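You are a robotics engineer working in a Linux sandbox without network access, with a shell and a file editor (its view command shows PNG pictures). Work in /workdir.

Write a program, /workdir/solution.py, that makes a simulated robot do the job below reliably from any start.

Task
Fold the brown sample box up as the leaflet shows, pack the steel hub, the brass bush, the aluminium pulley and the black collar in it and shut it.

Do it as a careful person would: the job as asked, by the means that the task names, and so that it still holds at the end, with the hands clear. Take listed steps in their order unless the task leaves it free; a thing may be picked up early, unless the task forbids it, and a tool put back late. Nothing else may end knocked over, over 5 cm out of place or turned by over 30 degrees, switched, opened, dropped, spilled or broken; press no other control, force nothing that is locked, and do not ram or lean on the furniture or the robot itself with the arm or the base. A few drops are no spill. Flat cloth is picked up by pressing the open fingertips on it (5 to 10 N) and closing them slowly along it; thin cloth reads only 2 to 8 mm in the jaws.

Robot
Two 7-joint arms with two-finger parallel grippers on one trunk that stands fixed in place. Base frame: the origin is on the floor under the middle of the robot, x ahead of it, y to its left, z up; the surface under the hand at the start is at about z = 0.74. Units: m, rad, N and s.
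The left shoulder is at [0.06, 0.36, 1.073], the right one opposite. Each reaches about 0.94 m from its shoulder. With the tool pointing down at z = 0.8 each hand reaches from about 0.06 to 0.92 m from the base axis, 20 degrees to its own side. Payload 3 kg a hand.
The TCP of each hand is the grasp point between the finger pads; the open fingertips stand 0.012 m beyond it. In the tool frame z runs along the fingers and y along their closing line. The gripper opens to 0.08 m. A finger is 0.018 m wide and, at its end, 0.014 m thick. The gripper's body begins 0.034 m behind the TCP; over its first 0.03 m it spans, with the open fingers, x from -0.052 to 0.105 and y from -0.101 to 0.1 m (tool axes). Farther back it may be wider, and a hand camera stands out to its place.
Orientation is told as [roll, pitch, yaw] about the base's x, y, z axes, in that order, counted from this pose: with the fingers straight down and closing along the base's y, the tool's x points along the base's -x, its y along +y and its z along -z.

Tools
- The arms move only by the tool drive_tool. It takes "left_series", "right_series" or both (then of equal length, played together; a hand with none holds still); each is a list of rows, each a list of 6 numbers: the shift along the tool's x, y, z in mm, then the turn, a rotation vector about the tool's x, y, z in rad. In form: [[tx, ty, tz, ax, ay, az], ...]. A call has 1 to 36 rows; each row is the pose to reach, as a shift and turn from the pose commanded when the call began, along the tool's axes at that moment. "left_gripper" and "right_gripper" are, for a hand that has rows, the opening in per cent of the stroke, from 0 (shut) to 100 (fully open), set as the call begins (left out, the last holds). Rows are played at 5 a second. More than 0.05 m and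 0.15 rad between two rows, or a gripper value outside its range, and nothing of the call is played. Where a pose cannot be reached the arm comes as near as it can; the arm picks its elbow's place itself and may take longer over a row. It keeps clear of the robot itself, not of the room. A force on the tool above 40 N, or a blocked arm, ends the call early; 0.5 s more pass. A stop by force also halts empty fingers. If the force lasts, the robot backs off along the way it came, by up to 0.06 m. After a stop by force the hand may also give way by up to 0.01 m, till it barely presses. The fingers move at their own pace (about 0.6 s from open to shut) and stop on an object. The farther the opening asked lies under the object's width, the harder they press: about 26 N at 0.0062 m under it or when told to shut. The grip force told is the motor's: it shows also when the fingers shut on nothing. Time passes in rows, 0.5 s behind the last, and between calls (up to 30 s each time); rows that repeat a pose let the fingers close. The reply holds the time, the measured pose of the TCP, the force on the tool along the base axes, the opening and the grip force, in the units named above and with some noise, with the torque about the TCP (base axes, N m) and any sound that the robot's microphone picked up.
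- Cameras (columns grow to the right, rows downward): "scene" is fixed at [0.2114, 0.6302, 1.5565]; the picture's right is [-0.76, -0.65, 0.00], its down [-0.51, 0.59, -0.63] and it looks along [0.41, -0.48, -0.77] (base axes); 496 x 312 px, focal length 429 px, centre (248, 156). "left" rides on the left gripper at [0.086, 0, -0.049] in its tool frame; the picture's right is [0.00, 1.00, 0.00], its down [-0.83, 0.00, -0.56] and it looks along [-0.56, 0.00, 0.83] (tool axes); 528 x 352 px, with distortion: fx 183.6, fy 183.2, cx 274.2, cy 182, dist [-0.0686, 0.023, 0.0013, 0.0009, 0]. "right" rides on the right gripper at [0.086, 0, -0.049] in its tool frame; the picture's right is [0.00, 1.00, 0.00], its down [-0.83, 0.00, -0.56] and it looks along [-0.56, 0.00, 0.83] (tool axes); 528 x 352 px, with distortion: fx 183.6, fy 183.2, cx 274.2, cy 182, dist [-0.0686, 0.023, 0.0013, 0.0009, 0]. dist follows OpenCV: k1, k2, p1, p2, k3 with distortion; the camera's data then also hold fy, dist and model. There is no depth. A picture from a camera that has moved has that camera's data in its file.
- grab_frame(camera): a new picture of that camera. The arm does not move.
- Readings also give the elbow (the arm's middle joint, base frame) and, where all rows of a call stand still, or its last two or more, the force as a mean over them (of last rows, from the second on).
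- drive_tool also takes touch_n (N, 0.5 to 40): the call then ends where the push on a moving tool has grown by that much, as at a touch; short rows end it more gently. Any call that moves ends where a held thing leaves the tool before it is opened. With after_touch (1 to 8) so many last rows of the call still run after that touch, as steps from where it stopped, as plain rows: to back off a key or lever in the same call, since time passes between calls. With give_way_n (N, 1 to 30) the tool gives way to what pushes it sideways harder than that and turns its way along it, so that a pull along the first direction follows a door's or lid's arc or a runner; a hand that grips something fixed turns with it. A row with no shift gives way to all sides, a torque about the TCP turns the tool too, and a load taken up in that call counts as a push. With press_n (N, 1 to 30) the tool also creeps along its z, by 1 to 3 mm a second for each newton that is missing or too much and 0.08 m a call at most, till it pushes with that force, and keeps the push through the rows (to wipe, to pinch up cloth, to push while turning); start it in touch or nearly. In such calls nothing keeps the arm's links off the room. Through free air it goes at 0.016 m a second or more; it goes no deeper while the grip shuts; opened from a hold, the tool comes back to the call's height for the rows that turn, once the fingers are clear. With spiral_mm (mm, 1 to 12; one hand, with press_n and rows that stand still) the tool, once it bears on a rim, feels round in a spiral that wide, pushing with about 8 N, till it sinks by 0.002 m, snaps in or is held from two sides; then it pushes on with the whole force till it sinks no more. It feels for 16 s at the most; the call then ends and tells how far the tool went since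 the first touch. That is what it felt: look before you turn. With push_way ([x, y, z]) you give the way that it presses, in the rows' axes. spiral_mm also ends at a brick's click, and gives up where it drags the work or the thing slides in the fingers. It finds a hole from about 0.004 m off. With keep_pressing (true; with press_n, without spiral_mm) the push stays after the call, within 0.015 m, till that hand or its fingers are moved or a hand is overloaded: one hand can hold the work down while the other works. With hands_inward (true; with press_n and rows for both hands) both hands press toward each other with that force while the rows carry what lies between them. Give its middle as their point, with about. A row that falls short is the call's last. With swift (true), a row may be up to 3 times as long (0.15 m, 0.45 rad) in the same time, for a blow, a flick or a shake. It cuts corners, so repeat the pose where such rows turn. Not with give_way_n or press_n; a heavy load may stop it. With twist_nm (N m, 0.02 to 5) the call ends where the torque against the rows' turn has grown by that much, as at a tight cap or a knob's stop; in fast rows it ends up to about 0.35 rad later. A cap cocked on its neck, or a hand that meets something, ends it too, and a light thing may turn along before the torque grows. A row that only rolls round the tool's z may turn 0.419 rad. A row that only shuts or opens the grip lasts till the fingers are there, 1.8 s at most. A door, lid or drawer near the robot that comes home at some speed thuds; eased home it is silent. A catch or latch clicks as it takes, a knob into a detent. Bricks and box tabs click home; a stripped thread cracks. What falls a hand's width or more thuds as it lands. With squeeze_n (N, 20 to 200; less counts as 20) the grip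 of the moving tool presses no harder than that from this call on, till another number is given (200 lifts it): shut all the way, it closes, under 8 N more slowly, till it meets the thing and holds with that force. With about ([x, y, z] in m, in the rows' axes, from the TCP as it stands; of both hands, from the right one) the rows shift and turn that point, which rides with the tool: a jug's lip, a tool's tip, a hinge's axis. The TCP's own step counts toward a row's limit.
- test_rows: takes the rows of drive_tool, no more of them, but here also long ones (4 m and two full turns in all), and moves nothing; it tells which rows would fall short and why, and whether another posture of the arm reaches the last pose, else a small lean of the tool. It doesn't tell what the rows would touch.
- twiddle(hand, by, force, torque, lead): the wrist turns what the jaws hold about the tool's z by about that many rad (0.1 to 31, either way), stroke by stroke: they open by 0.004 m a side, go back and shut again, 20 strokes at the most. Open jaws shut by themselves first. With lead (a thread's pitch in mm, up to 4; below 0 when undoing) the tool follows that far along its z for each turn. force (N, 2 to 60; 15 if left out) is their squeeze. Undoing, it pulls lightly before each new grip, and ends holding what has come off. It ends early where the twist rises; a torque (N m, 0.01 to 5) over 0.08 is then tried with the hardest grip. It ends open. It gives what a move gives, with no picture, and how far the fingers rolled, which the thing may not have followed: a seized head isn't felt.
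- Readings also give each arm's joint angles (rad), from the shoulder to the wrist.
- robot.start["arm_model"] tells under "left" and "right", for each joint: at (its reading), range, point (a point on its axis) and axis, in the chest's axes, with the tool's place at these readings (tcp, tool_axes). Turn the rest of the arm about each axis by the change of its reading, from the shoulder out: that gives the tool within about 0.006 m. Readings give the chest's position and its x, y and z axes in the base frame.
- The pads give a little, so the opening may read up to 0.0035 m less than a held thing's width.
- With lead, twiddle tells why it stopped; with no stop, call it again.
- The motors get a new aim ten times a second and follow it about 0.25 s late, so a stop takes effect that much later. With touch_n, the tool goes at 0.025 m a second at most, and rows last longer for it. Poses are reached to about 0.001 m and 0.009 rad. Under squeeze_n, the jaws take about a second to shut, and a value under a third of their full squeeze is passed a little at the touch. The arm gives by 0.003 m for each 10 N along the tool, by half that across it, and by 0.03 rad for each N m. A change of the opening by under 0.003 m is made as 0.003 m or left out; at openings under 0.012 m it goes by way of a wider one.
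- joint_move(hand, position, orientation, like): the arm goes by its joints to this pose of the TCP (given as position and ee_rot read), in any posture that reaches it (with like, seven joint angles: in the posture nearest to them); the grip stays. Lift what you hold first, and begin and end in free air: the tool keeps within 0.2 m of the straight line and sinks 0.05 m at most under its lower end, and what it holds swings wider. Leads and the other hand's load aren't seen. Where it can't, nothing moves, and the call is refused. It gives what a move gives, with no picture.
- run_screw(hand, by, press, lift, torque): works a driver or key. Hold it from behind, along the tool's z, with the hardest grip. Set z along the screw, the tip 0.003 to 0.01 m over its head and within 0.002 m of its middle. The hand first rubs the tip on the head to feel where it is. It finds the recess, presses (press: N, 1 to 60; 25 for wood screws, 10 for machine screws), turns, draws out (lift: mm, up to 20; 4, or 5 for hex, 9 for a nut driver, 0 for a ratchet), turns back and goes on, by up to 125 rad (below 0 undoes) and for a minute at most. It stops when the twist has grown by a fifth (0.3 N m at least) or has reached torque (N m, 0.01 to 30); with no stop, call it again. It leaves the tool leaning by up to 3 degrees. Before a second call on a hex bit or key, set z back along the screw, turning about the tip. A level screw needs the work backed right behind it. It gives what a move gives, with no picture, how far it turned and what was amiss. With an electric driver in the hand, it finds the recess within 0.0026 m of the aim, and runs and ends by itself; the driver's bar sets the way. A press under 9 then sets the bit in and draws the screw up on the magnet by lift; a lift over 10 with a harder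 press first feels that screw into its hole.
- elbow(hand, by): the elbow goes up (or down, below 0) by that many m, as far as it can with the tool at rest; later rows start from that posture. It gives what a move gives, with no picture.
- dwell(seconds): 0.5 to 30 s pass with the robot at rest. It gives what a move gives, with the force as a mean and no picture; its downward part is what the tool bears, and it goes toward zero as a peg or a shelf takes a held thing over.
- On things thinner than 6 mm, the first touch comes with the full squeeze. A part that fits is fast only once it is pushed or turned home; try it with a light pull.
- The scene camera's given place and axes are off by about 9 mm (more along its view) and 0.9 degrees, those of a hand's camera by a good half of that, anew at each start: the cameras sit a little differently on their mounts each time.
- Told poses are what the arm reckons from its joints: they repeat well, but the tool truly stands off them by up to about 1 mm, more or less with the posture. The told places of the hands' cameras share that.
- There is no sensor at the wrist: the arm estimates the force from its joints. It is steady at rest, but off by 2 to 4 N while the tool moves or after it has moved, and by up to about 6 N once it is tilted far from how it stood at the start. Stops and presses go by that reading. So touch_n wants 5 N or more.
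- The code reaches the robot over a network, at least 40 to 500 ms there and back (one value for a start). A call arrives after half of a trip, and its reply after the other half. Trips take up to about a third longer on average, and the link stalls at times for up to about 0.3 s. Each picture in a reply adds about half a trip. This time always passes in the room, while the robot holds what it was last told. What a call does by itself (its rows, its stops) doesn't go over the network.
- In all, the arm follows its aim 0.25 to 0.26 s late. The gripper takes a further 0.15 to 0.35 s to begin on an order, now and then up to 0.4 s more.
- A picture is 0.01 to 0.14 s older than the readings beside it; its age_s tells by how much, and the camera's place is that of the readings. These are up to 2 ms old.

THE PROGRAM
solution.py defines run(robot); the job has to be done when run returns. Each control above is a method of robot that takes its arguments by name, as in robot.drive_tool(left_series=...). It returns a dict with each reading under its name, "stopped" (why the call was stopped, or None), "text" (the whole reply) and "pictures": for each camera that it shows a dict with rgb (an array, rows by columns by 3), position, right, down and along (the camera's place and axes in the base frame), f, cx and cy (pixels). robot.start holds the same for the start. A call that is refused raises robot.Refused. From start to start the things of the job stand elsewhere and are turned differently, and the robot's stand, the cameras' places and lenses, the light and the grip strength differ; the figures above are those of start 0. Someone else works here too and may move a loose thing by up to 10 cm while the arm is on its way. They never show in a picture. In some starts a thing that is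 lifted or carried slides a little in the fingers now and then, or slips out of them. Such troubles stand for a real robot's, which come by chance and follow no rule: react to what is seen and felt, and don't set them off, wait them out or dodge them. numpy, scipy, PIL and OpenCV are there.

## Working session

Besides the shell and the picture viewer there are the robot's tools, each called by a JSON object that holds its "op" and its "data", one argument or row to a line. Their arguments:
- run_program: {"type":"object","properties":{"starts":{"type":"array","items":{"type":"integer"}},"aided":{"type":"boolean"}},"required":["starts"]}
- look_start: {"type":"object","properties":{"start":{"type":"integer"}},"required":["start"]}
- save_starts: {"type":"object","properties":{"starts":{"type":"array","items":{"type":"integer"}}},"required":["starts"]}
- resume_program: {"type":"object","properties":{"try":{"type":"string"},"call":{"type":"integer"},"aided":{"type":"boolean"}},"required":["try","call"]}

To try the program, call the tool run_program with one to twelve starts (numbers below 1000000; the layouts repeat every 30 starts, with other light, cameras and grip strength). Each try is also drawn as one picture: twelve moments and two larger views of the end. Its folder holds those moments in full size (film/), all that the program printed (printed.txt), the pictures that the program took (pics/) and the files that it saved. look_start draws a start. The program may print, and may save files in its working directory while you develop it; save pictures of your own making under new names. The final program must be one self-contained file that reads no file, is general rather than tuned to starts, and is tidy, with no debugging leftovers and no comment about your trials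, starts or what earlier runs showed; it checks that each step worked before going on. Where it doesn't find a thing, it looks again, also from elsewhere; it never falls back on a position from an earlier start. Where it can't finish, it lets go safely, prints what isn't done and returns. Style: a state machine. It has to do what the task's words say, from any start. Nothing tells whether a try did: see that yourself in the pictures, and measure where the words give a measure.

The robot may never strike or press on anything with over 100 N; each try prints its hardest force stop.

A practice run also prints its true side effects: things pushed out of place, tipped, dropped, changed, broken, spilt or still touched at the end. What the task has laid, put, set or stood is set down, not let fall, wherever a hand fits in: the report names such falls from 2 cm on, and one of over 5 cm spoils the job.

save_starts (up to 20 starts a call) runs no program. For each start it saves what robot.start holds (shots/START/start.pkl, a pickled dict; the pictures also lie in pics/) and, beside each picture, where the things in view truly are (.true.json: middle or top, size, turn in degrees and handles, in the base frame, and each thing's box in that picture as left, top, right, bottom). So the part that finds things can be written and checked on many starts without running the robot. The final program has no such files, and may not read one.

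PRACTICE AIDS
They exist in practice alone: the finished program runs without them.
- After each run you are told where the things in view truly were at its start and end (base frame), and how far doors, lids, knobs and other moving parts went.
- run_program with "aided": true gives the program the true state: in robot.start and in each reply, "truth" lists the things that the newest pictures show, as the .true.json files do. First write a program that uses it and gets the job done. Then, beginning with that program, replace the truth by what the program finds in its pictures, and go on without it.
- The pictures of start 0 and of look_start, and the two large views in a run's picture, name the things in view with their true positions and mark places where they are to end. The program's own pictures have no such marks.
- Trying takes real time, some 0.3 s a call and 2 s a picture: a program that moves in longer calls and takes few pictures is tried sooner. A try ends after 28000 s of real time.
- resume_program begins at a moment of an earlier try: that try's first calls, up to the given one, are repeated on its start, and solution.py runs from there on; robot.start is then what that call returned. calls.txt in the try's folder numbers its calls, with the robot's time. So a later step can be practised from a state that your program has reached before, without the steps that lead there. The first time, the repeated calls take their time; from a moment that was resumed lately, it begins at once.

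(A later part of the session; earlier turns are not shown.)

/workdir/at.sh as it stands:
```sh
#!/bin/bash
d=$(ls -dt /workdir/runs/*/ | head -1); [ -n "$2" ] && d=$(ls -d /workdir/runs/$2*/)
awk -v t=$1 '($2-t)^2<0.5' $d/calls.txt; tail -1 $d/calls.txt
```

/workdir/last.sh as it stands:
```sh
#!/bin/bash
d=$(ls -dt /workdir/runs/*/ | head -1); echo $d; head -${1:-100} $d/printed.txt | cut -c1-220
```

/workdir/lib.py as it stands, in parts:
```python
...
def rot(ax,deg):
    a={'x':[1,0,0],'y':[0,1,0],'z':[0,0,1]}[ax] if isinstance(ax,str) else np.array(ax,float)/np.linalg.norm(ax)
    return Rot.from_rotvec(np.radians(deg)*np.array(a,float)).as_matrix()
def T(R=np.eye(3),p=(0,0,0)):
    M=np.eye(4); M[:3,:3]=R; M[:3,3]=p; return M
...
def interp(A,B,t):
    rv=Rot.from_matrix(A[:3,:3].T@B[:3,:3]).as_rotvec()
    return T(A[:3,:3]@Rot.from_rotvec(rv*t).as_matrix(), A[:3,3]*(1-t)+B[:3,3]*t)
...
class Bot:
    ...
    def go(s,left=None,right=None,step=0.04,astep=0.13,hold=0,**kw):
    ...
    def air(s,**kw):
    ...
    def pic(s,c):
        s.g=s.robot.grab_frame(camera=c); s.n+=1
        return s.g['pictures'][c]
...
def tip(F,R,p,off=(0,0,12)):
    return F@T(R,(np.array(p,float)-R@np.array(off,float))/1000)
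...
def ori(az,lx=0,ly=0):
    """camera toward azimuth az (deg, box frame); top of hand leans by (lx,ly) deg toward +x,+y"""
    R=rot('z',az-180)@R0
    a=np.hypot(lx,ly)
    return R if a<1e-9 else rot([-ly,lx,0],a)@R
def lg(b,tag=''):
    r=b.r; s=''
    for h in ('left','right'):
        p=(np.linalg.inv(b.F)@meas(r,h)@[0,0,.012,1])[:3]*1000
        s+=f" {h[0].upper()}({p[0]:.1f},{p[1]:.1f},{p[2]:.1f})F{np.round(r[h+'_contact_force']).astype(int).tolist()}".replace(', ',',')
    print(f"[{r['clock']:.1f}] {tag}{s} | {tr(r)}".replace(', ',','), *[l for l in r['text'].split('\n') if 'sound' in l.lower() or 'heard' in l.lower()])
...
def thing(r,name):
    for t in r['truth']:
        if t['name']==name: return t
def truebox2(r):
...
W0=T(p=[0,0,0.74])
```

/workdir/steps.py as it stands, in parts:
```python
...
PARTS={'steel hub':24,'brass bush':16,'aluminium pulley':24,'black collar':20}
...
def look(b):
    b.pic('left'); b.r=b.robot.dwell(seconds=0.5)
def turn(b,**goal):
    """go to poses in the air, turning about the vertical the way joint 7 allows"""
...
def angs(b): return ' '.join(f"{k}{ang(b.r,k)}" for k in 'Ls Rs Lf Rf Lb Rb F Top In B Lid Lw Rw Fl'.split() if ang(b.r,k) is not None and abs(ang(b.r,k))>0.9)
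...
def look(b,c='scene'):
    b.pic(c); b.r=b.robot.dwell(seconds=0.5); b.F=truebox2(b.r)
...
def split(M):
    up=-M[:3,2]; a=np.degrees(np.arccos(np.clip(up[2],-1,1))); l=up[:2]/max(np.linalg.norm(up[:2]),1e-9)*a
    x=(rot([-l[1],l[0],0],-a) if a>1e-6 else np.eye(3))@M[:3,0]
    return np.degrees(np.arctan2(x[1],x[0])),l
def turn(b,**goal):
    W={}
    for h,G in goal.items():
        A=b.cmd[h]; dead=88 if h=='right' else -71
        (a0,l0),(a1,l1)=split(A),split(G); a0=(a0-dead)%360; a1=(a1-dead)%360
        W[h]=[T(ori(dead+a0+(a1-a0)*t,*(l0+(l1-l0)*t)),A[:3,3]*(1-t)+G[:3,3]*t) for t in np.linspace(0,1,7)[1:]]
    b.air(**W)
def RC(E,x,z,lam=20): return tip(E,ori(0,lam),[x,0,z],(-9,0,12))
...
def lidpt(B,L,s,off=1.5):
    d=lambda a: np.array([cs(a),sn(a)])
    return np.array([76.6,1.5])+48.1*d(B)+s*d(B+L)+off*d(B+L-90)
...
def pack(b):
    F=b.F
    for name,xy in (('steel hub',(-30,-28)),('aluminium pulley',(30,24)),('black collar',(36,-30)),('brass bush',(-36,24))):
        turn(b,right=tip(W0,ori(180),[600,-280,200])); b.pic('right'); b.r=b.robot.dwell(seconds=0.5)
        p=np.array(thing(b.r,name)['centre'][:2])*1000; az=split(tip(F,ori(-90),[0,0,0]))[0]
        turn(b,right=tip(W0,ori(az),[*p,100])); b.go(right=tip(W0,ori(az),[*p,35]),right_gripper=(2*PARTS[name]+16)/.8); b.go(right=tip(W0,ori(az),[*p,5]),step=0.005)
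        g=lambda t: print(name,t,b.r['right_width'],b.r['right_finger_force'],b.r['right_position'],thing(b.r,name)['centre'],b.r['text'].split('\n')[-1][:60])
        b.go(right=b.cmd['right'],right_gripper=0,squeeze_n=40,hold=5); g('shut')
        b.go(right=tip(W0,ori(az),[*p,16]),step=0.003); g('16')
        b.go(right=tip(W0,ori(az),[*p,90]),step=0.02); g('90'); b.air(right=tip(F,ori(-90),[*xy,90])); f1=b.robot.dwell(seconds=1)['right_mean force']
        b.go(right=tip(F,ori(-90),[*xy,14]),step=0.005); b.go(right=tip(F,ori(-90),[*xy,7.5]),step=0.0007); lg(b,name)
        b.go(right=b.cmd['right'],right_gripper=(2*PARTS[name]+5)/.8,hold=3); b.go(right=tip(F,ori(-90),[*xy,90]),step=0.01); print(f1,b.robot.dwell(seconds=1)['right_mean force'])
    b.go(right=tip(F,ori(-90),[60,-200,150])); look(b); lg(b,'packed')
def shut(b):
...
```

View /workdir/start0/pics/000_scene.png

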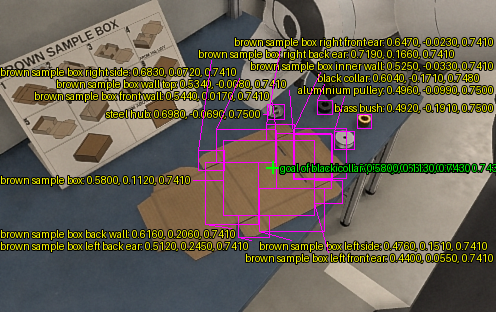

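```bash
cd /workdir && python - <<'E'
s=open('steps.py').read()
s=s.replace("(rot([-l[1],l[0],0],-a) if a>1e-6 else np.eye(3))","(rot([-l[1],l[0],0],-a) if np.linalg.norm(l)>1e-4 else np.eye(3))")
s=s.replace(",thing(b.r,name)['centre'],b.r['text'].split('\\n')[-1][:60])",",thing(b.r,name)['centre'])")
open('steps.py','w').write(s)
E
tail -5 runs/067_start13/calls.txt; head -30 runs/067_start13/printed.txt | cut -c1-200; grep -n "" runs/067_start13/calls.txt | sed -n '385,420p' | cut -c1-150
```

```text
424 1012.6 s drive_tool
425 1014.3 s dwell
426 1017.3 s drive_tool
427 1017.5 s grab_frame
428 1018.8 s dwell
[940.7] tilt L(-0.2,298.8,26.5)F[1,-2,0] R(-0.9,-77.7,23.2)F[0,3,0] | box[0.419,-0.122,0.754] y-35.0 t9 In=101.1 Top=79.3 Fl=103.2 Rf=89.6 Ls=88.7 Rs=88.7 Lw=98.8 Rw=96.1 Lb=83.8 Rb=82.7
[943.5] under L(-0.2,262.5,8.6)F[2,-2,-1] R(-0.9,-77.8,23.1)F[-1,3,0] | box[0.418,-0.123,0.753] y-35.0 t9 In=101.3 Top=79.1 Fl=119.7 Rf=89.6 Lid=-1.0 Lw=98.8 Rw=96.1 Ls=88.7 Rs=88.7 Lb=83.8 Rb=82.7
[946.0] down L(0.4,262.6,10.8)F[1,-1,-3] R(-0.4,-74.5,22.7)F[-1,0,1] | box[0.42,-0.122,0.742] y-35.0 t0 In=101.3 Top=79.1 Fl=103.5 Rf=89.7 Lid=6.4 Lw=98.8 Rw=96.1 Ls=88.7 Rs=88.7 Lb=83.8 Rb=82.7
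(35, 13) Ls88.8 Rs88.8 Rf90.0 Lb83.8 Top79.1 In101.4 B35.3 Lid12.5 Lw98.8 Rw96.1 Fl103.4 [ 2.  1. -2.] [-1.  0. -0.]
(65, 13) Ls88.8 Rs88.8 Rf89.8 Lb87.4 Top78.8 In101.6 B64.4 Lid11.8 Lw98.8 Rw96.1 Fl103.4 [ 3.  2. -2.] [-1. -0. -0.]
(90, 13) Ls88.8 Rs88.8 Rf89.7 Lb90.0 Top78.7 In101.8 B90.5 Lid11.3 Lw98.8 Rw96.1 Fl103.4 [ 1.  3. -2.] [-1. -1. -0.]
(90, 14) Ls88.8 Rs88.8 Rf89.7 Lb90.0 Top78.6 In101.8 B90.5 Lid12.4 Lw98.8 Rw96.1 Fl103.4 [ 1.  3. -0.] [-2. -0. -1.]
[978.4] raised L(-0.1,298.4,216.9)F[0,0,-1] R(0.5,-73.2,120.4)F[0,1,-1] | box[0.419,-0.121,0.741] y-35.0 t0 Top=76.9 In=102.0 Rf=89.6 Fl=103.4 Ls=88.8 Rs=88.8 Lb=84.0 Rb=83.8 Lid=-1.6 B=35.3 Rw=96.1
Ls88.8 Rs88.8 Rf89.6 Lb84.0 Rb83.8 Top76.9 In102.0 B35.3 Lid-1.6 Rw96.1 Fl103.4
steel hub shut 0.0467 27.0 [0.698, -0.3295, 0.7567] [0.699, -0.328, 0.75] chest axes: [[1.0, 0.0, 0.0001], [0.0, 1.0, 0.0], [-0.0001, 
steel hub 16 0.0467 27.1 [0.6979, -0.3292, 0.7667] [0.699, -0.328, 0.76] chest axes: [[1.0, 0.0, 0.0], [0.0, 1.0, 0.0], [0.0, 0.0, 1.
steel hub 90 0.0467 26.6 [0.6984, -0.3299, 0.8414] [0.699, -0.329, 0.835] chest axes: [[1.0, 0.0, 0.0], [0.0, 1.0, 0.0], [0.0, 0.0, 1.
[1008.2] steel hub L(0.1,298.7,216.7)F[2,-2,-1] R(-30.6,-28.4,8.3)F[-1,1,0] | box[0.419,-0.121,0.741] y-35.0 t0 In=102.0 Ls=88.8 Top=76.9 Rf=89.6 Lb=84.0 Rs=88.8 B=35.3 Fl=103.4 Rb=83.8 Lid=-1.6 Rw=96
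[-1.33, 1.28, -0.46] [-0.55, 1.34, -1.15]
/workdir/lib.py:6: RuntimeWarning: invalid value encountered in divide
  a={'x':[1,0,0],'y':[0,1,0],'z':[0,0,1]}[ax] if isinstance(ax,str) else np.array(ax,float)/np.linalg.norm(ax)
numpy/linalg/_linalg.py:2431: RuntimeWarning: invalid value encountered in det
  r = _umath_linalg.det(a, signature=signature)
Traceback (most recent call last):
  File "solution.py", line 5, in run
    raise_lid(b,14); print(angs(b)); pack(b); shut(b)
                                     ~~~~^^^
  File "/workdir/steps.py", line 484, in pack
    turn(b,right=tip(W0,ori(az),[*p,100])); b.go(right=tip(W0,ori(az),[*p,35]),right_gripper=(2*PARTS[name]+16)/.8); b.go(right=tip(W0,ori(az),[*p,5]),step=0.005)
    ~~~~^^^^^^^^^^^^^^^^^^^^^^^^^^^^^^^^^^
  File "/workdir/steps.py", line 365, in turn
385:385 917.1 s dwell
386:386 924.4 s drive_tool
387:387 925.9 s drive_tool
388:388 926.0 s grab_frame
389:389 927.2 s dwell
390:390 927.4 s grab_frame
391:391 928.6 s dwell
392:392 932.9 s drive_tool
393:393 934.5 s drive_tool
394:394 936.1 s drive_tool
395:395 938.2 s drive_tool
396:396 940.7 s drive_tool
397:397 943.5 s drive_tool
398:398 946.0 s drive_tool
399:399 950.1 s drive_tool
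400:400 953.2 s drive_tool
401:401 955.8 s drive_tool
402:402 956.7 s drive_tool
403:403 967.6 s dwell
404:404 971.9 s drive_tool
405:405 973.3 s drive_tool
406:406 975.0 s drive_tool
407:407 977.0 s drive_tool
408:408 977.1 s grab_frame
409:409 978.4 s dwell
410:410 983.9 s drive_tool
411:411 984.1 s grab_frame
412:412 985.3 s dwell
413:413 988.4 s drive_tool
414:414 990.0 s drive_tool
415:415 991.9 s drive_tool
416:416 994.1 s drive_tool
417:417 995.7 s drive_tool
418:418 997.4 s drive_tool
419:419 1000.0 s drive_tool
420:420 1001.7 s dwell
```

{"op": "resume_program", "data": {
  "try": "065_start13",
  "call": 389,
  "aided": true
}}

```text
start 13: the program crashed; ended at 1051 s after 55 calls; force stops 0; side effects: none; picture: runs/068_start13/film.png
truly, at the start (base frame, m): brown sample box middle [0.508, 0.151, 0.741], turned 0.0 degrees; steel hub middle [0.575, -0.122, 0.75], turned 137.0 degrees; brown sample box inside top [0.508, 0.153, 0.743], turned 0.0 degrees; brass bush middle [0.431, -0.043, 0.75], turned -177.0 degrees; aluminium pulley middle [0.55, -0.251, 0.75], turned -21.0 degrees; black collar middle [0.46, -0.185, 0.748], turned 71.0 degrees; brown sample box back wall middle [0.508, 0.252, 0.741], turned to -0.0 degrees (shut 90.0, open 0.0); brown sample box right back ear middle [0.618, 0.252, 0.741], turned to 0.0 degrees (shut 90.0, open 0.0); brown sample box right side middle [0.619, 0.152, 0.741], turned to 0.0 degrees (shut 90.0, open 0.0); brown sample box lid middle [0.508, 0.348, 0.741], turned to 0.0 degrees (shut 90.0, open 0.0); brown sample box right lid wing middle [0.608, 0.351, 0.741], turned to 0.0 degrees (shut 90.0, open 0.0); brown sample box left back ear middle [0.398, 0.251, 0.741], turned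 to 0.0 degrees (shut 90.0, open 0.0); brown sample box left side middle [0.398, 0.151, 0.741], turned to 0.0 degrees (shut 90.0, open 0.0); brown sample box left lid wing middle [0.407, 0.35, 0.741], turned to 0.0 degrees (shut 90.0, open 0.0); brown sample box front wall middle [0.509, 0.051, 0.741], turned to -0.0 degrees (shut 90.0, open 0.0); brown sample box right front ear middle [0.619, 0.049, 0.741], turned to -0.0 degrees (shut 90.0, open 0.0)
truly, at the end (base frame, m): brown sample box middle [0.42, -0.122, 0.741], turned -35.0 degrees; steel hub middle [0.378, -0.126, 0.753], turned -134.0 degrees; brown sample box inside top [0.421, -0.12, 0.743], turned -35.0 degrees; brass bush middle [0.619, -0.329, 0.75], turned -82.0 degrees; aluminium pulley middle [0.458, -0.119, 0.753], turned -21.0 degrees; brown sample box lid flap middle [0.547, 0.059, 0.862], turned to 103.4 degrees (shut 90.0, open 0.0); brown sample box lid middle [0.521, 0.022, 0.809], turned to -1.6 degrees (shut 90.0, open 0.0); brown sample box right lid wing middle [0.582, -0.031, 0.826], turned to 96.1 degrees (shut 90.0, open 0.0); brown sample box left lid wing middle [0.452, 0.061, 0.826], turned to 98.8 degrees (shut 90.0, open 0.0); brown sample box right side middle [0.491, -0.172, 0.766], turned to 88.8 degrees (shut 90.0, open 0.0); brown sample box right front ear middle [0.424, -0.215, 0.766], turned to 89.6 degrees (shut 90.0, open 0.0); brown sample box right back ear middle [0.513, -0.094, 0.766], turned to 83.8 degrees (shut 90.0, open 0.0); brown sample box wall top middle [0.377, -0.182, 0.79], turned to 77.0 degrees (shut 90.0, open 0.0); brown sample box back wall middle [0.475, -0.043, 0.755], turned to 35.2 degrees (shut 90.0, open 0.0); brown sample box inner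 wall middle [0.379, -0.179, 0.767], turned to 102.0 degrees (shut 90.0, open 0.0); brown sample box left back ear middle [0.414, -0.025, 0.766], turned to 84.0 degrees (shut 90.0, open 0.0)
truly, parts that move: brown sample box back wall turns from 90 (shut) to 0 (open) degrees: -0 at the start, -0 to 90.5 on the way, 35.2 at the end; brown sample box right back ear turns from 90 (shut) to 0 (open) degrees: 0 at the start, 0 to 83.8 on the way, 83.8 at the end; brown sample box right side turns from 90 (shut) to 0 (open) degrees: 0 at the start, 0 to 88.8 on the way, 88.8 at the end; brown sample box lid turns from 90 (shut) to 0 (open) degrees: 0 at the start, -1.7 to 12.8 on the way, -1.6 at the end; brown sample box right lid wing turns from 90 (shut) to 0 (open) degrees: 0 at the start, 0 to 96.2 on the way, 96.1 at the end; brown sample box left back ear turns from 90 (shut) to 0 (open) degrees: 0 at the start, 0 to 90 on the way, 84 at the end; brown sample box left side turns from 90 (shut) to 0 (open) degrees: 0 at the start, 0 to 88.8 on the way, 88.8 at the end; brown sample box left lid wing turns from 90 (shut) to 0 (open) degrees: 0 at the start, 0 to 98.8 on the way, 98.8 at the end
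.0] down L(0.4,262.6,10.8)F[1,-1,-3] R(-0.4,-74.5,22.7)F[-1,0,1] | box[0.42,-0.122,0.742] y-35.0 t0 In=101.3 Top=79.1 Fl=103.5 Rf=89.7 Lid=6.4 Lw=98.8 Rw=96.1 Ls=88.7 Rs=88.7 Lb=83.8 Rb=82.7
(35, 13) Ls88.8 Rs88.8 Rf90.0 Lb83.8 Top79.0 In101.4 B35.3 Lid12.6 Lw98.8 Rw96.1 Fl103.4 [ 2.  1. -2.] [-1. -0.  0.]
(65, 13) Ls88.8 Rs88.8 Rf89.9 Lb87.4 Top78.9 In101.5 B64.0 Lid12.0 Lw98.8 Rw96.1 Fl103.4 [ 3.  2. -3.] [-1.  0. -0.]
(90, 13) Ls88.8 Rs88.8 Rf89.7 Lb90.0 Top78.6 In101.8 B90.5 Lid11.5 Lw98.8 Rw96.1 Fl103.4 [ 1.  3. -2.] [-1.  0. -0.]
(90, 14) Ls88.8 Rs88.8 Rf89.7 Lb90.0 Top78.6 In101.8 B90.5 Lid12.6 Lw98.8 Rw96.1 Fl103.4 [2. 2. 0.] [-1.  0. -1.]
[978.3] raised L(0.7,298.8,216.6)F[1,0,-1] R(-0.4,-72.9,120.6)F[-1,1,0] | box[0.42,-0.122,0.741] y-35.0 t0 Top=77.0 In=102.0 Rf=89.6 Fl=103.4 Ls=88.8 Rs=88.8 Lb=84.0 Rb=83.8 Lid=-1.6 B=35.2 Rw=96.1
Ls88.8 Rs88.8 Rf89.6 Lb84.0 Rb83.8 Top77.0 In102.0 B35.2 Lid-1.6 Rw96.1 Fl103.4
steel hub shut 0.0469 27.2 [0.6977, -0.3295, 0.756] [0.698, -0.328, 0.75]
steel hub 16 0.0469 26.9 [0.698, -0.3292, 0.7676] [0.699, -0.328, 0.762]
steel hub 90 0.0469 27.2 [0.6984, -0.3294, 0.8417] [0.699, -0.328, 0.836]
[1008.0] steel hub L(0.8,298.8,216.4)F[3,-2,-1] R(-30.9,-28.6,8.2)F[-2,2,0] | box[0.42,-0.122,0.741] y-35.0 t0 In=102.0 Top=77.0 Ls=88.8 Rf=89.6 Lb=84.0 Rs=88.8 B=35.2 Fl=103.4 Rb=83.8 Lid=-1.6 Rw=96.1
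[-0.24, 2.66, -1.39] [-0.47, 0.49, -1.2]
aluminium pulley shut 0.0461 27.2 [0.5486, -0.2514, 0.7567] [0.549, -0.25, 0.75]
aluminium pulley 16 0.0461 26.8 [0.5493, -0.2512, 0.7683] [0.55, -0.25, 0.762]
aluminium pulley 90 0.0461 26.7 [0.5488, -0.2511, 0.8416] [0.549, -0.25, 0.835]
[1040.3] aluminium pulley L(0.8,298.9,216.4)F[1,-2,-1] R(29.6,23.6,7.9)F[-1,2,1] | box[0.42,-0.122,0.741] y-35.0 t0 Rb=83.8 Rs=88.8 B=35.2 In=102.0 Rf=89.6 Lb=84.0 Top=77.0 Ls=88.8 Fl=103.4 Lid=-1.6 Rw=96.1
[-0.44, 0.12, -0.67] [-0.41, 0.5, -0.25]
Traceback (most recent call last):
  File "solution.py", line 5, in run
    raise_lid(b,14); print(angs(b)); pack(b); shut(b)
                                     ~~~~^^^
  File "/workdir/steps.py", line 483, in pack
    p=np.array(thing(b.r,name)['centre'][:2])*1000; az=split(tip(F,ori(-90),[0,0,0]))[0]
               ~~~~~~~~~~~~~~~^^^^^^^^^^
TypeError: 'NoneType' object is not subscriptable
```

```bash
cd /workdir && tail -6 runs/068_start13/calls.txt; cat > solution.py <<'E'
import sys; sys.path.insert(0,'/workdir')
from steps import *
def run(robot):
    b=Bot(robot); look(b)
    b.go(right=tip(b.F,ori(-90),[60,-200,150])); look(b); shut(b)
    b.pic('left'); b.pic('right')
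E
```

```text
439 1042.0 s drive_tool
440 1044.6 s drive_tool
441 1046.3 s dwell
442 1049.3 s drive_tool
443 1049.5 s grab_frame
444 1050.7 s dwell
```

{"op": "resume_program", "data": {
  "try": "068_start13",
  "call": 444,
  "aided": true
}}

```text
start 13: the program ran to its end; ended at 1115 s after 23 calls; force stops 0; side effects: none; picture: runs/069_start13/film.png
truly, at the start (base frame, m): brown sample box middle [0.508, 0.151, 0.741], turned 0.0 degrees; steel hub middle [0.575, -0.122, 0.75], turned 137.0 degrees; brown sample box inside top [0.508, 0.153, 0.743], turned 0.0 degrees; brass bush middle [0.431, -0.043, 0.75], turned -177.0 degrees; aluminium pulley middle [0.55, -0.251, 0.75], turned -21.0 degrees; black collar middle [0.46, -0.185, 0.748], turned 71.0 degrees; brown sample box back wall middle [0.508, 0.252, 0.741], turned to -0.0 degrees (shut 90.0, open 0.0); brown sample box right back ear middle [0.618, 0.252, 0.741], turned to 0.0 degrees (shut 90.0, open 0.0); brown sample box right side middle [0.619, 0.152, 0.741], turned to 0.0 degrees (shut 90.0, open 0.0); brown sample box lid middle [0.508, 0.348, 0.741], turned to 0.0 degrees (shut 90.0, open 0.0); brown sample box right lid wing middle [0.608, 0.351, 0.741], turned to 0.0 degrees (shut 90.0, open 0.0); brown sample box left back ear middle [0.398, 0.251, 0.741], turned to 0.0 degrees (shut 90.0, open 0.0); brown sample box left side middle [0.398, 0.151, 0.741], turned to 0.0 degrees (shut 90.0, open 0.0); brown sample box left lid wing middle [0.407, 0.35, 0.741], turned to 0.0 degrees (shut 90.0, open 0.0); brown sample box front wall middle [0.509, 0.051, 0.741], turned to -0.0 degrees (shut 90.0, open 0.0); brown sample box right front ear middle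 [0.619, 0.049, 0.741], turned to -0.0 degrees (shut 90.0, open 0.0)
truly, at the end (base frame, m): brown sample box middle [0.388, -0.165, 0.741], turned -36.0 degrees; steel hub middle [0.348, -0.167, 0.753], turned -134.0 degrees; brown sample box inside top [0.389, -0.164, 0.743], turned -36.0 degrees; brass bush middle [0.619, -0.329, 0.75], turned -82.0 degrees; aluminium pulley middle [0.427, -0.162, 0.753], turned -21.0 degrees; black collar middle [0.399, -0.329, 0.748], turned 161.0 degrees; brown sample box wall top middle [0.345, -0.225, 0.79], turned to 77.0 degrees (shut 90.0, open 0.0); brown sample box front wall middle [0.343, -0.227, 0.766], turned to 89.6 degrees (shut 90.0, open 0.0); brown sample box inner wall middle [0.347, -0.222, 0.767], turned to 102.0 degrees (shut 90.0, open 0.0); brown sample box lid flap middle [0.503, -0.005, 0.885], turned to 103.8 degrees (shut 90.0, open 0.0); brown sample box right lid wing middle [0.542, -0.088, 0.84], turned to 96.1 degrees (shut 90.0, open 0.0); brown sample box left lid wing middle [0.412, 0.005, 0.84], turned to 98.8 degrees (shut 90.0, open 0.0); brown sample box lid middle [0.483, -0.033, 0.825], turned to 0.4 degrees (shut 90.0, open 0.0); brown sample box right side middle [0.459, -0.216, 0.766], turned to 88.7 degrees (shut 90.0, open 0.0); brown sample box right back ear middle [0.481, -0.139, 0.766], turned to 85.2 degrees (shut 90.0, open 0.0); brown sample box left back ear middle [0.383, -0.069, 0.766], turned to 85.2 degrees (shut 90.0, open 0.0)
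truly, parts that move: brown sample box back wall turns from 90 (shut) to 0 (open) degrees: -0 at the start, -0 to 90.5 on the way, 43.8 at the end; brown sample box right back ear turns from 90 (shut) to 0 (open) degrees: 0 at the start, 0 to 85.2 on the way, 85.2 at the end; brown sample box right side turns from 90 (shut) to 0 (open) degrees: 0 at the start, 0 to 88.8 on the way, 88.7 at the end; brown sample box lid turns from 90 (shut) to 0 (open) degrees: 0 at the start, -1.7 to 12.8 on the way, 0.4 at the end; brown sample box right lid wing turns from 90 (shut) to 0 (open) degrees: 0 at the start, 0 to 96.2 on the way, 96.1 at the end; brown sample box left back ear turns from 90 (shut) to 0 (open) degrees: 0 at the start, 0 to 90 on the way, 85.2 at the end; brown sample box left side turns from 90 (shut) to 0 (open) degrees: 0 at the start, 0 to 88.8 on the way, 88.8 at the end; brown sample box left lid wing turns from 90 (shut) to 0 (open) degrees: 0 at the start, 0 to 98.8 on the way, 98.8 at the end
[1068.4] (90,25) L(0.2,37.7,151.8)F[2,0,0] R(59.6,-199.8,150.3)F[-1,2,0] | box[0.388,-0.165,0.741] y-36.0 t0 Fl=103.8 Rw=96.1 Lw=98.8 B=43.8 Top=77.0 Rb=85.2 Lb=85.2 Rf=89.6 In=102.0 Rs=88.7
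[1071.2] (90,45) L(-0.2,4.8,129.4)F[1,-1,0] R(59.6,-199.8,150.3)F[-1,3,0] | box[0.388,-0.165,0.741] y-36.0 t0 Rw=96.1 Lw=98.8 B=43.8 Rb=85.2 Lb=85.2 Fl=103.8 Top=77.0 Rf=89.6 Rs=88.7 Ls=88.8
[1073.4] (90,60) L(-0.2,-13.7,106.9)F[2,0,2] R(59.6,-199.9,150.2)F[-1,3,0] | box[0.388,-0.165,0.741] y-36.0 t0 B=43.8 Rb=85.2 Lb=85.2 Rs=88.7 Top=77.0 Ls=88.8 Rw=96.1 Lw=98.8 In=102.0 Rf=89.6
[1075.1] (90,70) L(0.5,-21.8,89.2)F[-1,-2,0] R(59.5,-199.9,150.3)F[-1,3,0] | box[0.388,-0.165,0.741] y-36.0 t0 B=43.8 Rb=85.2 Lb=85.2 Top=77.0 Rs=88.7 Ls=88.8 In=102.0 Rf=89.6 Rw=96.1 Lw=98.8
[1076.6] (90,78) L(-0.6,-27.1,75.1)F[1,0,2] R(59.6,-199.9,150.3)F[-1,2,0] | box[0.388,-0.165,0.741] y-36.0 t0 B=43.8 Rb=85.2 Lb=85.2 Top=77.0 Rs=88.7 Ls=88.8 In=102.0 Rf=89.6 Lw=98.8 Rw=96.1
[1078.0] (90,85) L(-0.5,-29.1,62.2)F[2,-1,2] R(59.6,-199.7,150.3)F[-1,2,0] | box[0.388,-0.165,0.741] y-36.0 t0 B=43.8 Rb=85.2 Lb=85.2 Top=77.0 Rs=88.7 Ls=88.8 In=102.0 Rf=89.6 Rw=96.1 Lw=98.8
[1079.3] (90,90) L(-0.0,-29.3,51.8)F[0,-1,2] R(59.6,-199.8,150.2)F[-1,2,0] | box[0.388,-0.165,0.741] y-36.0 t0 B=43.8 Rb=85.2 Lb=85.2 Rs=88.7 Top=77.0 Ls=88.8 In=102.0 Rf=89.6 Rw=96.1 Lw=98.8
[1080.2] (90,91.5) L(-0.3,-29.4,48.8)F[0,-1,-1] R(59.6,-199.8,150.3)F[-1,2,0] | box[0.388,-0.165,0.741] y-36.0 t0 B=43.8 Rb=85.2 Lb=85.2 Rs=88.7 Ls=88.8 Top=77.0 In=102.0 Rf=89.6 Rw=96.1 Lw=98.8
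[1085.8] held L(-0.3,-29.4,48.9)F[0,-1,-1] R(59.6,-199.8,150.2)F[-1,2,0] | box[0.388,-0.165,0.741] y-36.0 t0 B=43.8 Rb=85.2 Lb=85.2 Rs=88.7 Ls=88.8 Top=77.0 In=102.0 Rf=89.6 Rw=96.1 Lw=98.8
[1088.5] up8 L(-0.2,-29.6,57.7)F[0,-1,-2] R(59.6,-199.9,150.2)F[-1,2,0] | box[0.388,-0.165,0.741] y-36.0 t0 B=43.8 Rb=85.2 Lb=85.2 Top=77.0 Rs=88.7 Ls=88.8 In=102.0 Rf=89.6 Rw=96.1 Lw=98.8
[1093.5] free L(0.6,24.1,200.7)F[0,-1,-1] R(62.9,-145.5,150.3)F[-1,2,0] | box[0.388,-0.165,0.741] y-36.0 t0 Top=77.0 Rf=89.6 In=102.0 Fl=103.8 Rw=96.1 Lw=98.8 Rs=88.7 Rb=85.2 Lb=85.2
Rs88.7 Rf89.6 Lb85.2 Rb85.2 Top77.0 In102.0 Lw98.8 Rw96.1 Fl103.8
```

```bash
cd /workdir && cat >> steps.py <<'E'
def shut(b):
    F=b.F=truebox2(b.r); E=F@T(rot('z',90))
    P=lambda F,z,y=-73.3: tip(F,ori(0),[0,y,z])
    def at(B,L,s=115,off=1.5): return RC(E,*lidpt(B,L,s,off),np.interp(L,[50,85],[20,0]))
    turn(b,right=P(F,70)); b.go(right=P(F,25),right_gripper=50,step=0.01)
    b.go(right=P(F,25),right_gripper=0,squeeze_n=50,hold=4)
    b.air(left=RC(E,290,100)); b.air(left=at(28,0))
    b.go(left=[at(*p) for p in [(35,3),(50,10),(70,12),(90,13)]],step=0.006); lg(b,'up')
    b.go(right=P(F,25),right_gripper=50,hold=3); lg(b,'open')
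    b.go(right=[P(F,58),P(F,60,-220)],step=0.02); lg(b,'away')
    for path in ([(90,25,112)],[(90,45,108)],[(90,60,108)],[(90,70,108)],[(90,78,108)],[(90,85,108)],[(90,90,108)],[(90,91.5,108)]):
        b.go(left=[at(*p) for p in path],step=0.004); lg(b,str(path[-1]))
    b.r=b.robot.dwell(seconds=10); lg(b,'held')
    b.go(left=at(90,90,108,8),step=0.001); lg(b,'up8')
    b.go(left=at(90,90,108,150),step=0.01); look(b); lg(b,'free')
    b.r=b.robot.dwell(seconds=20); print(angs(b))
def pack(b,names):
    F=b.F
    for name,xy,p in (('steel hub',(-30,-28),0),('aluminium pulley',(30,24),0),('black collar',(36,-30),(399,-329)),('brass bush',(-36,24),(619,-329))):
        if name not in names: continue
        az=split(tip(F,ori(-90),[0,0,0]))[0]
        turn(b,right=tip(W0,ori(az),[*p,100])); b.go(right=tip(W0,ori(az),[*p,35]),right_gripper=(2*PARTS[name]+16)/.8); b.go(right=tip(W0,ori(az),[*p,5]),step=0.005)
        b.go(right=b.cmd['right'],right_gripper=0,squeeze_n=40,hold=5)
        b.go(right=tip(W0,ori(az),[*p,16]),step=0.003)
        b.go(right=tip(W0,ori(az),[*p,90]),step=0.02); b.air(right=tip(F,ori(-90),[*xy,90]))
        b.go(right=tip(F,ori(-90),[*xy,14]),step=0.005); b.go(right=tip(F,ori(-90),[*xy,7.5]),step=0.0007)
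        b.go(right=b.cmd['right'],right_gripper=(2*PARTS[name]+5)/.8,hold=3); b.go(right=tip(F,ori(-90),[*xy,90]),step=0.01)
    look(b); lg(b,'packed')
E
cat > solution.py <<'E'
import sys; sys.path.insert(0,'/workdir')
from steps import *
def run(robot):
    b=Bot(robot); look(b)
    pack(b,['black collar','brass bush']); shut(b)
    b.pic('left'); b.pic('right')
E
```

```text
(no output)
```

{"op": "resume_program", "data": {
  "try": "068_start13",
  "call": 444,
  "aided": true
}}

```text
start 13: the program ran to its end; ended at 1180 s after 50 calls; force stops 0; side effects: none; picture: runs/070_start13/film.png
truly, at the start (base frame, m): brown sample box middle [0.508, 0.151, 0.741], turned 0.0 degrees; steel hub middle [0.575, -0.122, 0.75], turned 137.0 degrees; brown sample box inside top [0.508, 0.153, 0.743], turned 0.0 degrees; brass bush middle [0.431, -0.043, 0.75], turned -177.0 degrees; aluminium pulley middle [0.55, -0.251, 0.75], turned -21.0 degrees; black collar middle [0.46, -0.185, 0.748], turned 71.0 degrees; brown sample box back wall middle [0.508, 0.252, 0.741], turned to -0.0 degrees (shut 90.0, open 0.0); brown sample box right back ear middle [0.618, 0.252, 0.741], turned to 0.0 degrees (shut 90.0, open 0.0); brown sample box right side middle [0.619, 0.152, 0.741], turned to 0.0 degrees (shut 90.0, open 0.0); brown sample box lid middle [0.508, 0.348, 0.741], turned to 0.0 degrees (shut 90.0, open 0.0); brown sample box right lid wing middle [0.608, 0.351, 0.741], turned to 0.0 degrees (shut 90.0, open 0.0); brown sample box left back ear middle [0.398, 0.251, 0.741], turned to 0.0 degrees (shut 90.0, open 0.0); brown sample box left side middle [0.398, 0.151, 0.741], turned to 0.0 degrees (shut 90.0, open 0.0); brown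 sample box left lid wing middle [0.407, 0.35, 0.741], turned to 0.0 degrees (shut 90.0, open 0.0); brown sample box front wall middle [0.509, 0.051, 0.741], turned to -0.0 degrees (shut 90.0, open 0.0); brown sample box right front ear middle [0.619, 0.049, 0.741], turned to -0.0 degrees (shut 90.0, open 0.0)
truly, at the end (base frame, m): brown sample box middle [0.411, -0.135, 0.741], turned -35.0 degrees; steel hub middle [0.37, -0.138, 0.753], turned -134.0 degrees; brass bush middle [0.396, -0.094, 0.753], turned -82.0 degrees; brown sample box lid flap middle [0.442, -0.091, 0.927], turned to 45.7 degrees (shut 90.0, open 0.0); brown sample box wall top middle [0.369, -0.195, 0.79], turned to 75.5 degrees (shut 90.0, open 0.0); brown sample box front wall middle [0.367, -0.198, 0.766], turned to 89.6 degrees (shut 90.0, open 0.0); brown sample box inner wall middle [0.371, -0.192, 0.768], turned to 103.3 degrees (shut 90.0, open 0.0); brown sample box lid middle [0.462, -0.062, 0.849], turned to 52.7 degrees (shut 90.0, open 0.0); brown sample box left lid wing middle [0.387, -0.032, 0.847], turned to 98.7 degrees (shut 90.0, open 0.0); brown sample box left side middle [0.34, -0.085, 0.766], turned to 89.0 degrees (shut 90.0, open 0.0); brown sample box left back ear middle [0.405, -0.039, 0.766], turned to 86.3 degrees (shut 90.0, open 0.0)
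truly, parts that move: brown sample box back wall turns from 90 (shut) to 0 (open) degrees: -0 at the start, -0 to 90.5 on the way, 51.6 at the end; brown sample box right back ear turns from 90 (shut) to 0 (open) degrees: 0 at the start, 0 to 90.1 on the way, 86.3 at the end; brown sample box right side turns from 90 (shut) to 0 (open) degrees: 0 at the start, 0 to 89 on the way, 89 at the end; brown sample box lid turns from 90 (shut) to 0 (open) degrees: 0 at the start, -1.6 to 87.3 on the way, 52.7 at the end; brown sample box right lid wing turns from 90 (shut) to 0 (open) degrees: 0 at the start, 0 to 96.1 on the way, 96.1 at the end; brown sample box left back ear turns from 90 (shut) to 0 (open) degrees: 0 at the start, 0 to 90.1 on the way, 86.3 at the end; brown sample box left side turns from 90 (shut) to 0 (open) degrees: 0 at the start, 0 to 89 on the way, 89 at the end; brown sample box left lid wing turns from 90 (shut) to 0 (open) degrees: 0 at the start, 0 to 98.8 on the way, 98.7 at the end
=90.5 Rb=90.0
SHORT 32 right 0.008 0.005 4 [-0.817, -0.831, 1.672, 3.033, 1.573, 0.826, -3.196]
[1126.5] away L(-0.3,60.8,159.0)F[0,0,-1] R(-0.6,-212.1,60.5)F[-1,3,1] | box[0.412,-0.133,0.741] y-35.0 t0 Fl=84.2 Lid=6.2 Lw=98.8 Rw=96.1 Top=75.6 In=103.3 B=90.1 Rb=89.7 Lb=89.7 Rs=88.7
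[1128.4] (90,25,112) L(0.2,39.4,149.7)F[3,0,0] R(0.0,-212.3,60.3)F[-1,3,1] | box[0.412,-0.133,0.741] y-35.0 t0 Lid=17.4 Fl=84.2 Rw=96.1 Lw=98.8 Top=75.6 In=103.3 B=90.5 Rb=90.1 Lb=90.1 Rs=88.7
[1131.1] (90,45,108) L(-0.2,9.4,124.8)F[2,1,0] R(-0.0,-212.3,60.3)F[-1,3,1] | box[0.412,-0.133,0.741] y-35.0 t0 Lid=38.6 Fl=84.2 Lw=98.8 Rw=96.1 B=90.5 Top=75.6 Rb=90.0 Lb=90.0 In=103.3 Rs=88.7
[1133.1] (90,60,108) L(-0.5,-7.6,103.6)F[2,1,1] R(-0.0,-212.2,60.3)F[-2,3,0] | box[0.412,-0.133,0.741] y-35.0 t0 Lid=54.7 Fl=84.2 Lw=98.8 Rw=96.1 Top=75.6 B=90.5 In=103.3 Ls=88.7 Lb=90.0 Rs=88.7
[1134.8] (90,70,108) L(-0.0,-15.4,87.7)F[1,-1,1] R(-0.0,-212.3,60.3)F[-1,3,0] | box[0.412,-0.133,0.741] y-35.0 t0 Lid=65.7 Fl=84.2 Lw=98.8 Rw=96.1 Top=75.6 In=103.3 B=90.5 Rs=88.7 Ls=88.7 Rb=90.0
[1136.3] (90,78,108) L(-0.0,-19.5,74.2)F[2,0,2] R(-0.0,-212.3,60.3)F[-1,3,0] | box[0.412,-0.133,0.741] y-35.0 t0 Lid=74.6 Fl=80.1 Top=75.6 Lw=98.7 In=103.3 Rw=96.1 B=90.5 Rs=88.7 Ls=88.7 Rb=90.0
[1137.8] (90,85,108) L(0.9,-21.1,74.2)F[0,10,29] R(-0.5,-212.3,60.6)F[-1,3,0] | box[0.412,-0.135,0.741] y-35.0 t0 Lid=74.8 Fl=79.1 Top=75.6 In=103.3 Lw=98.7 Rw=96.1 B=90.5 Rs=88.7 Ls=88.7 Rb=90.0
[1139.0] (90,90,108) L(0.7,-24.1,55.9)F[0,-3,10] R(-0.0,-212.3,60.3)F[-1,2,0] | box[0.412,-0.135,0.741] y-35.0 t0 Lid=86.3 Top=75.6 In=103.3 Fl=29.9 Lw=98.7 Rw=96.1 B=90.4 Ls=88.9 Rs=88.9 Lb=89.9
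[1139.9] (90,91.5,108) L(0.6,-24.3,54.5)F[0,0,13] R(-0.2,-212.3,60.4)F[-1,2,0] | box[0.412,-0.135,0.741] y-35.0 t0 Lid=87.3 Top=75.6 In=103.3 Fl=17.2 Lw=98.7 Rw=96.1 B=90.3 Ls=89.0 Rs=89.0 Lb=89.8
[1150.6] held L(0.6,-24.3,54.4)F[0,-1,13] R(-0.2,-212.3,60.4)F[-1,2,0] | box[0.412,-0.135,0.741] y-35.0 t0 Lid=87.3 Top=75.6 In=103.3 Fl=16.4 Lw=98.7 Rw=96.1 B=90.4 Ls=89.0 Rs=89.0 Lb=89.9
[1153.2] up8 L(-0.1,-22.4,58.4)F[1,-2,0] R(-0.0,-212.3,60.3)F[-1,2,0] | box[0.412,-0.135,0.741] y-35.0 t0 Lid=86.4 Top=75.5 In=103.3 Fl=40.4 Lw=98.7 Rw=96.1 B=89.0 Ls=89.0 Rs=89.0 Lb=89.5
[1158.3] free L(-0.6,-6.4,200.2)F[1,-2,-3] R(-0.4,-196.4,60.3)F[-1,2,0] | box[0.411,-0.135,0.741] y-35.0 t0 Fl=45.7 Top=75.5 In=103.3 Lid=52.7 Lw=98.7 Rw=96.1 Ls=89.0 Rs=89.0 Lb=86.3 Rb=86.3 B=51.6
Ls89.0 Rs89.0 Lb86.3 Rb86.3 Top75.5 In103.3 B51.6 Lid52.7 Lw98.7 Rw96.1 Fl45.7
```

View /workdir/runs/070_start13/film.png

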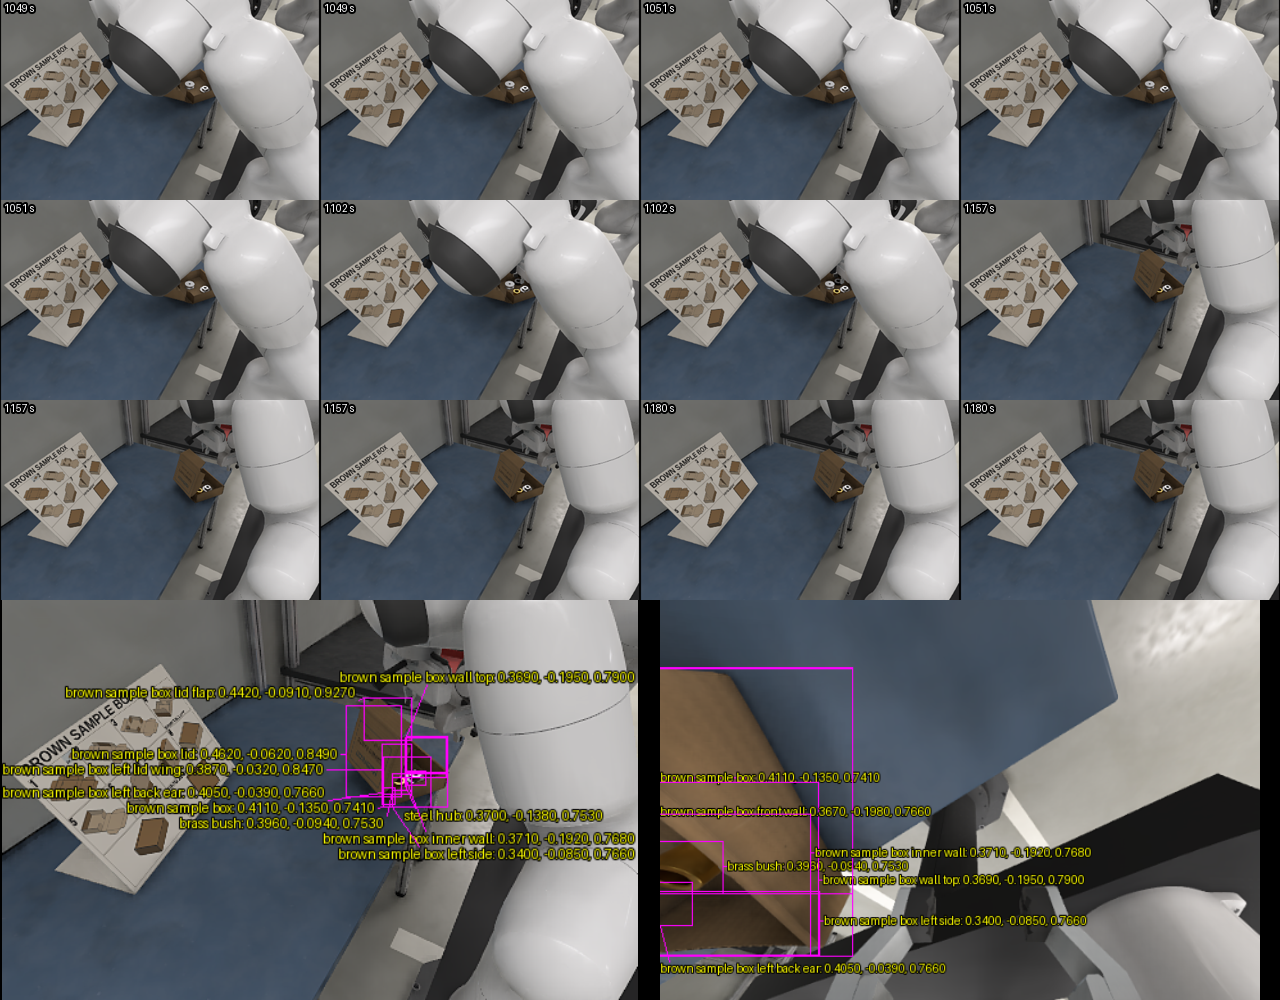

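```bash
cd /workdir && ./last.sh 6; ./at.sh 1098; grep -n "" runs/070_start13/calls.txt | sed -n '462,480p'
```

```text
/workdir/runs/070_start13/
[1103.0] packed L(0.6,298.9,216.6)F[1,-2,-2] R(-36.1,24.3,90.3)F[-1,0,-1] | box[0.42,-0.122,0.741] y-35.0 t0 Ls=88.8 Lb=84.0 Top=77.0 B=35.2 In=102.0 Rb=83.8 Fl=103.4 Rs=88.8 Lw=98.8 Lid=-1.6
[1121.4] up L(0.2,61.0,159.1)F[3,0,-1] R(-0.0,-73.3,25.2)F[-2,2,2] | box[0.42,-0.121,0.741] y-35.0 t0 In=103.6 Top=76.7 Fl=103.4 Lid=12.5 Rw=96.1 Lw=98.8 Rs=88.7 Ls=88.8 B=90.5 Rb=90.0
[1123.3] open L(0.1,61.1,159.1)F[2,0,-1] R(-0.0,-73.3,25.2)F[-1,2,2] | box[0.42,-0.121,0.741] y-35.0 t0 In=103.3 Top=75.6 Fl=103.4 Lid=12.5 Lw=98.8 Rw=96.1 Rs=88.7 Ls=88.8 B=90.5 Rb=90.0
SHORT 32 right 0.008 0.005 4 [-0.817, -0.831, 1.672, 3.033, 1.573, 0.826, -3.196]
[1126.5] away L(-0.3,60.8,159.0)F[0,0,-1] R(-0.6,-212.1,60.5)F[-1,3,1] | box[0.412,-0.133,0.741] y-35.0 t0 Fl=84.2 Lid=6.2 Lw=98.8 Rw=96.1 Top=75.6 In=103.3 B=90.1 Rb=89.7 Lb=89.7 Rs=88.7
[1128.4] (90,25,112) L(0.2,39.4,149.7)F[3,0,0] R(0.0,-212.3,60.3)F[-1,3,1] | box[0.412,-0.133,0.741] y-35.0 t0 Lid=17.4 Fl=84.2 Rw=96.1 Lw=98.8 Top=75.6 In=103.3 B=90.5 Rb=90.1 Lb=90.1 Rs=88.7
466 1097.4 s drive_tool
494 1179.4 s grab_frame
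462:462 1086.9 s drive_tool
463:463 1088.4 s drive_tool
464:464 1090.8 s drive_tool
465:465 1094.8 s drive_tool
466:466 1097.4 s drive_tool
467:467 1099.1 s drive_tool
468:468 1101.5 s drive_tool
469:469 1101.7 s grab_frame
470:470 1103.0 s dwell
471:471 1107.3 s drive_tool
472:472 1108.9 s drive_tool
473:473 1111.0 s drive_tool
474:474 1112.4 s drive_tool
475:475 1113.5 s drive_tool
476:476 1121.4 s drive_tool
477:477 1123.3 s drive_tool
478:478 1126.5 s drive_tool
479:479 1128.4 s drive_tool
480:480 1131.1 s drive_tool
```

```bash
cd /workdir && python - <<'E'
s=open('steps.py').read()
s=s.replace("[(35,3),(50,10),(70,12),(90,13)]],step=0.006); lg(b,'up')","[(35,3),(50,10),(65,12),(75,12)]],step=0.006); lg(b,'up')")
s=s.replace("b.go(right=[P(F,58),P(F,60,-220)],step=0.02); lg(b,'away')\n    for path in ([(90,25,112)]","b.go(right=[P(F,58),P(F,60,-200)],step=0.02); lg(b,'away')\n    for path in ([(90,12,113)],[(90,25,112)]")
open('steps.py','w').write(s)
E
cat > solution.py <<'E'
import sys; sys.path.insert(0,'/workdir')
from steps import *
def run(robot):
    b=Bot(robot); look(b)
    shut(b)
    b.pic('left'); b.pic('right')
E
```

```text
(no output)
```

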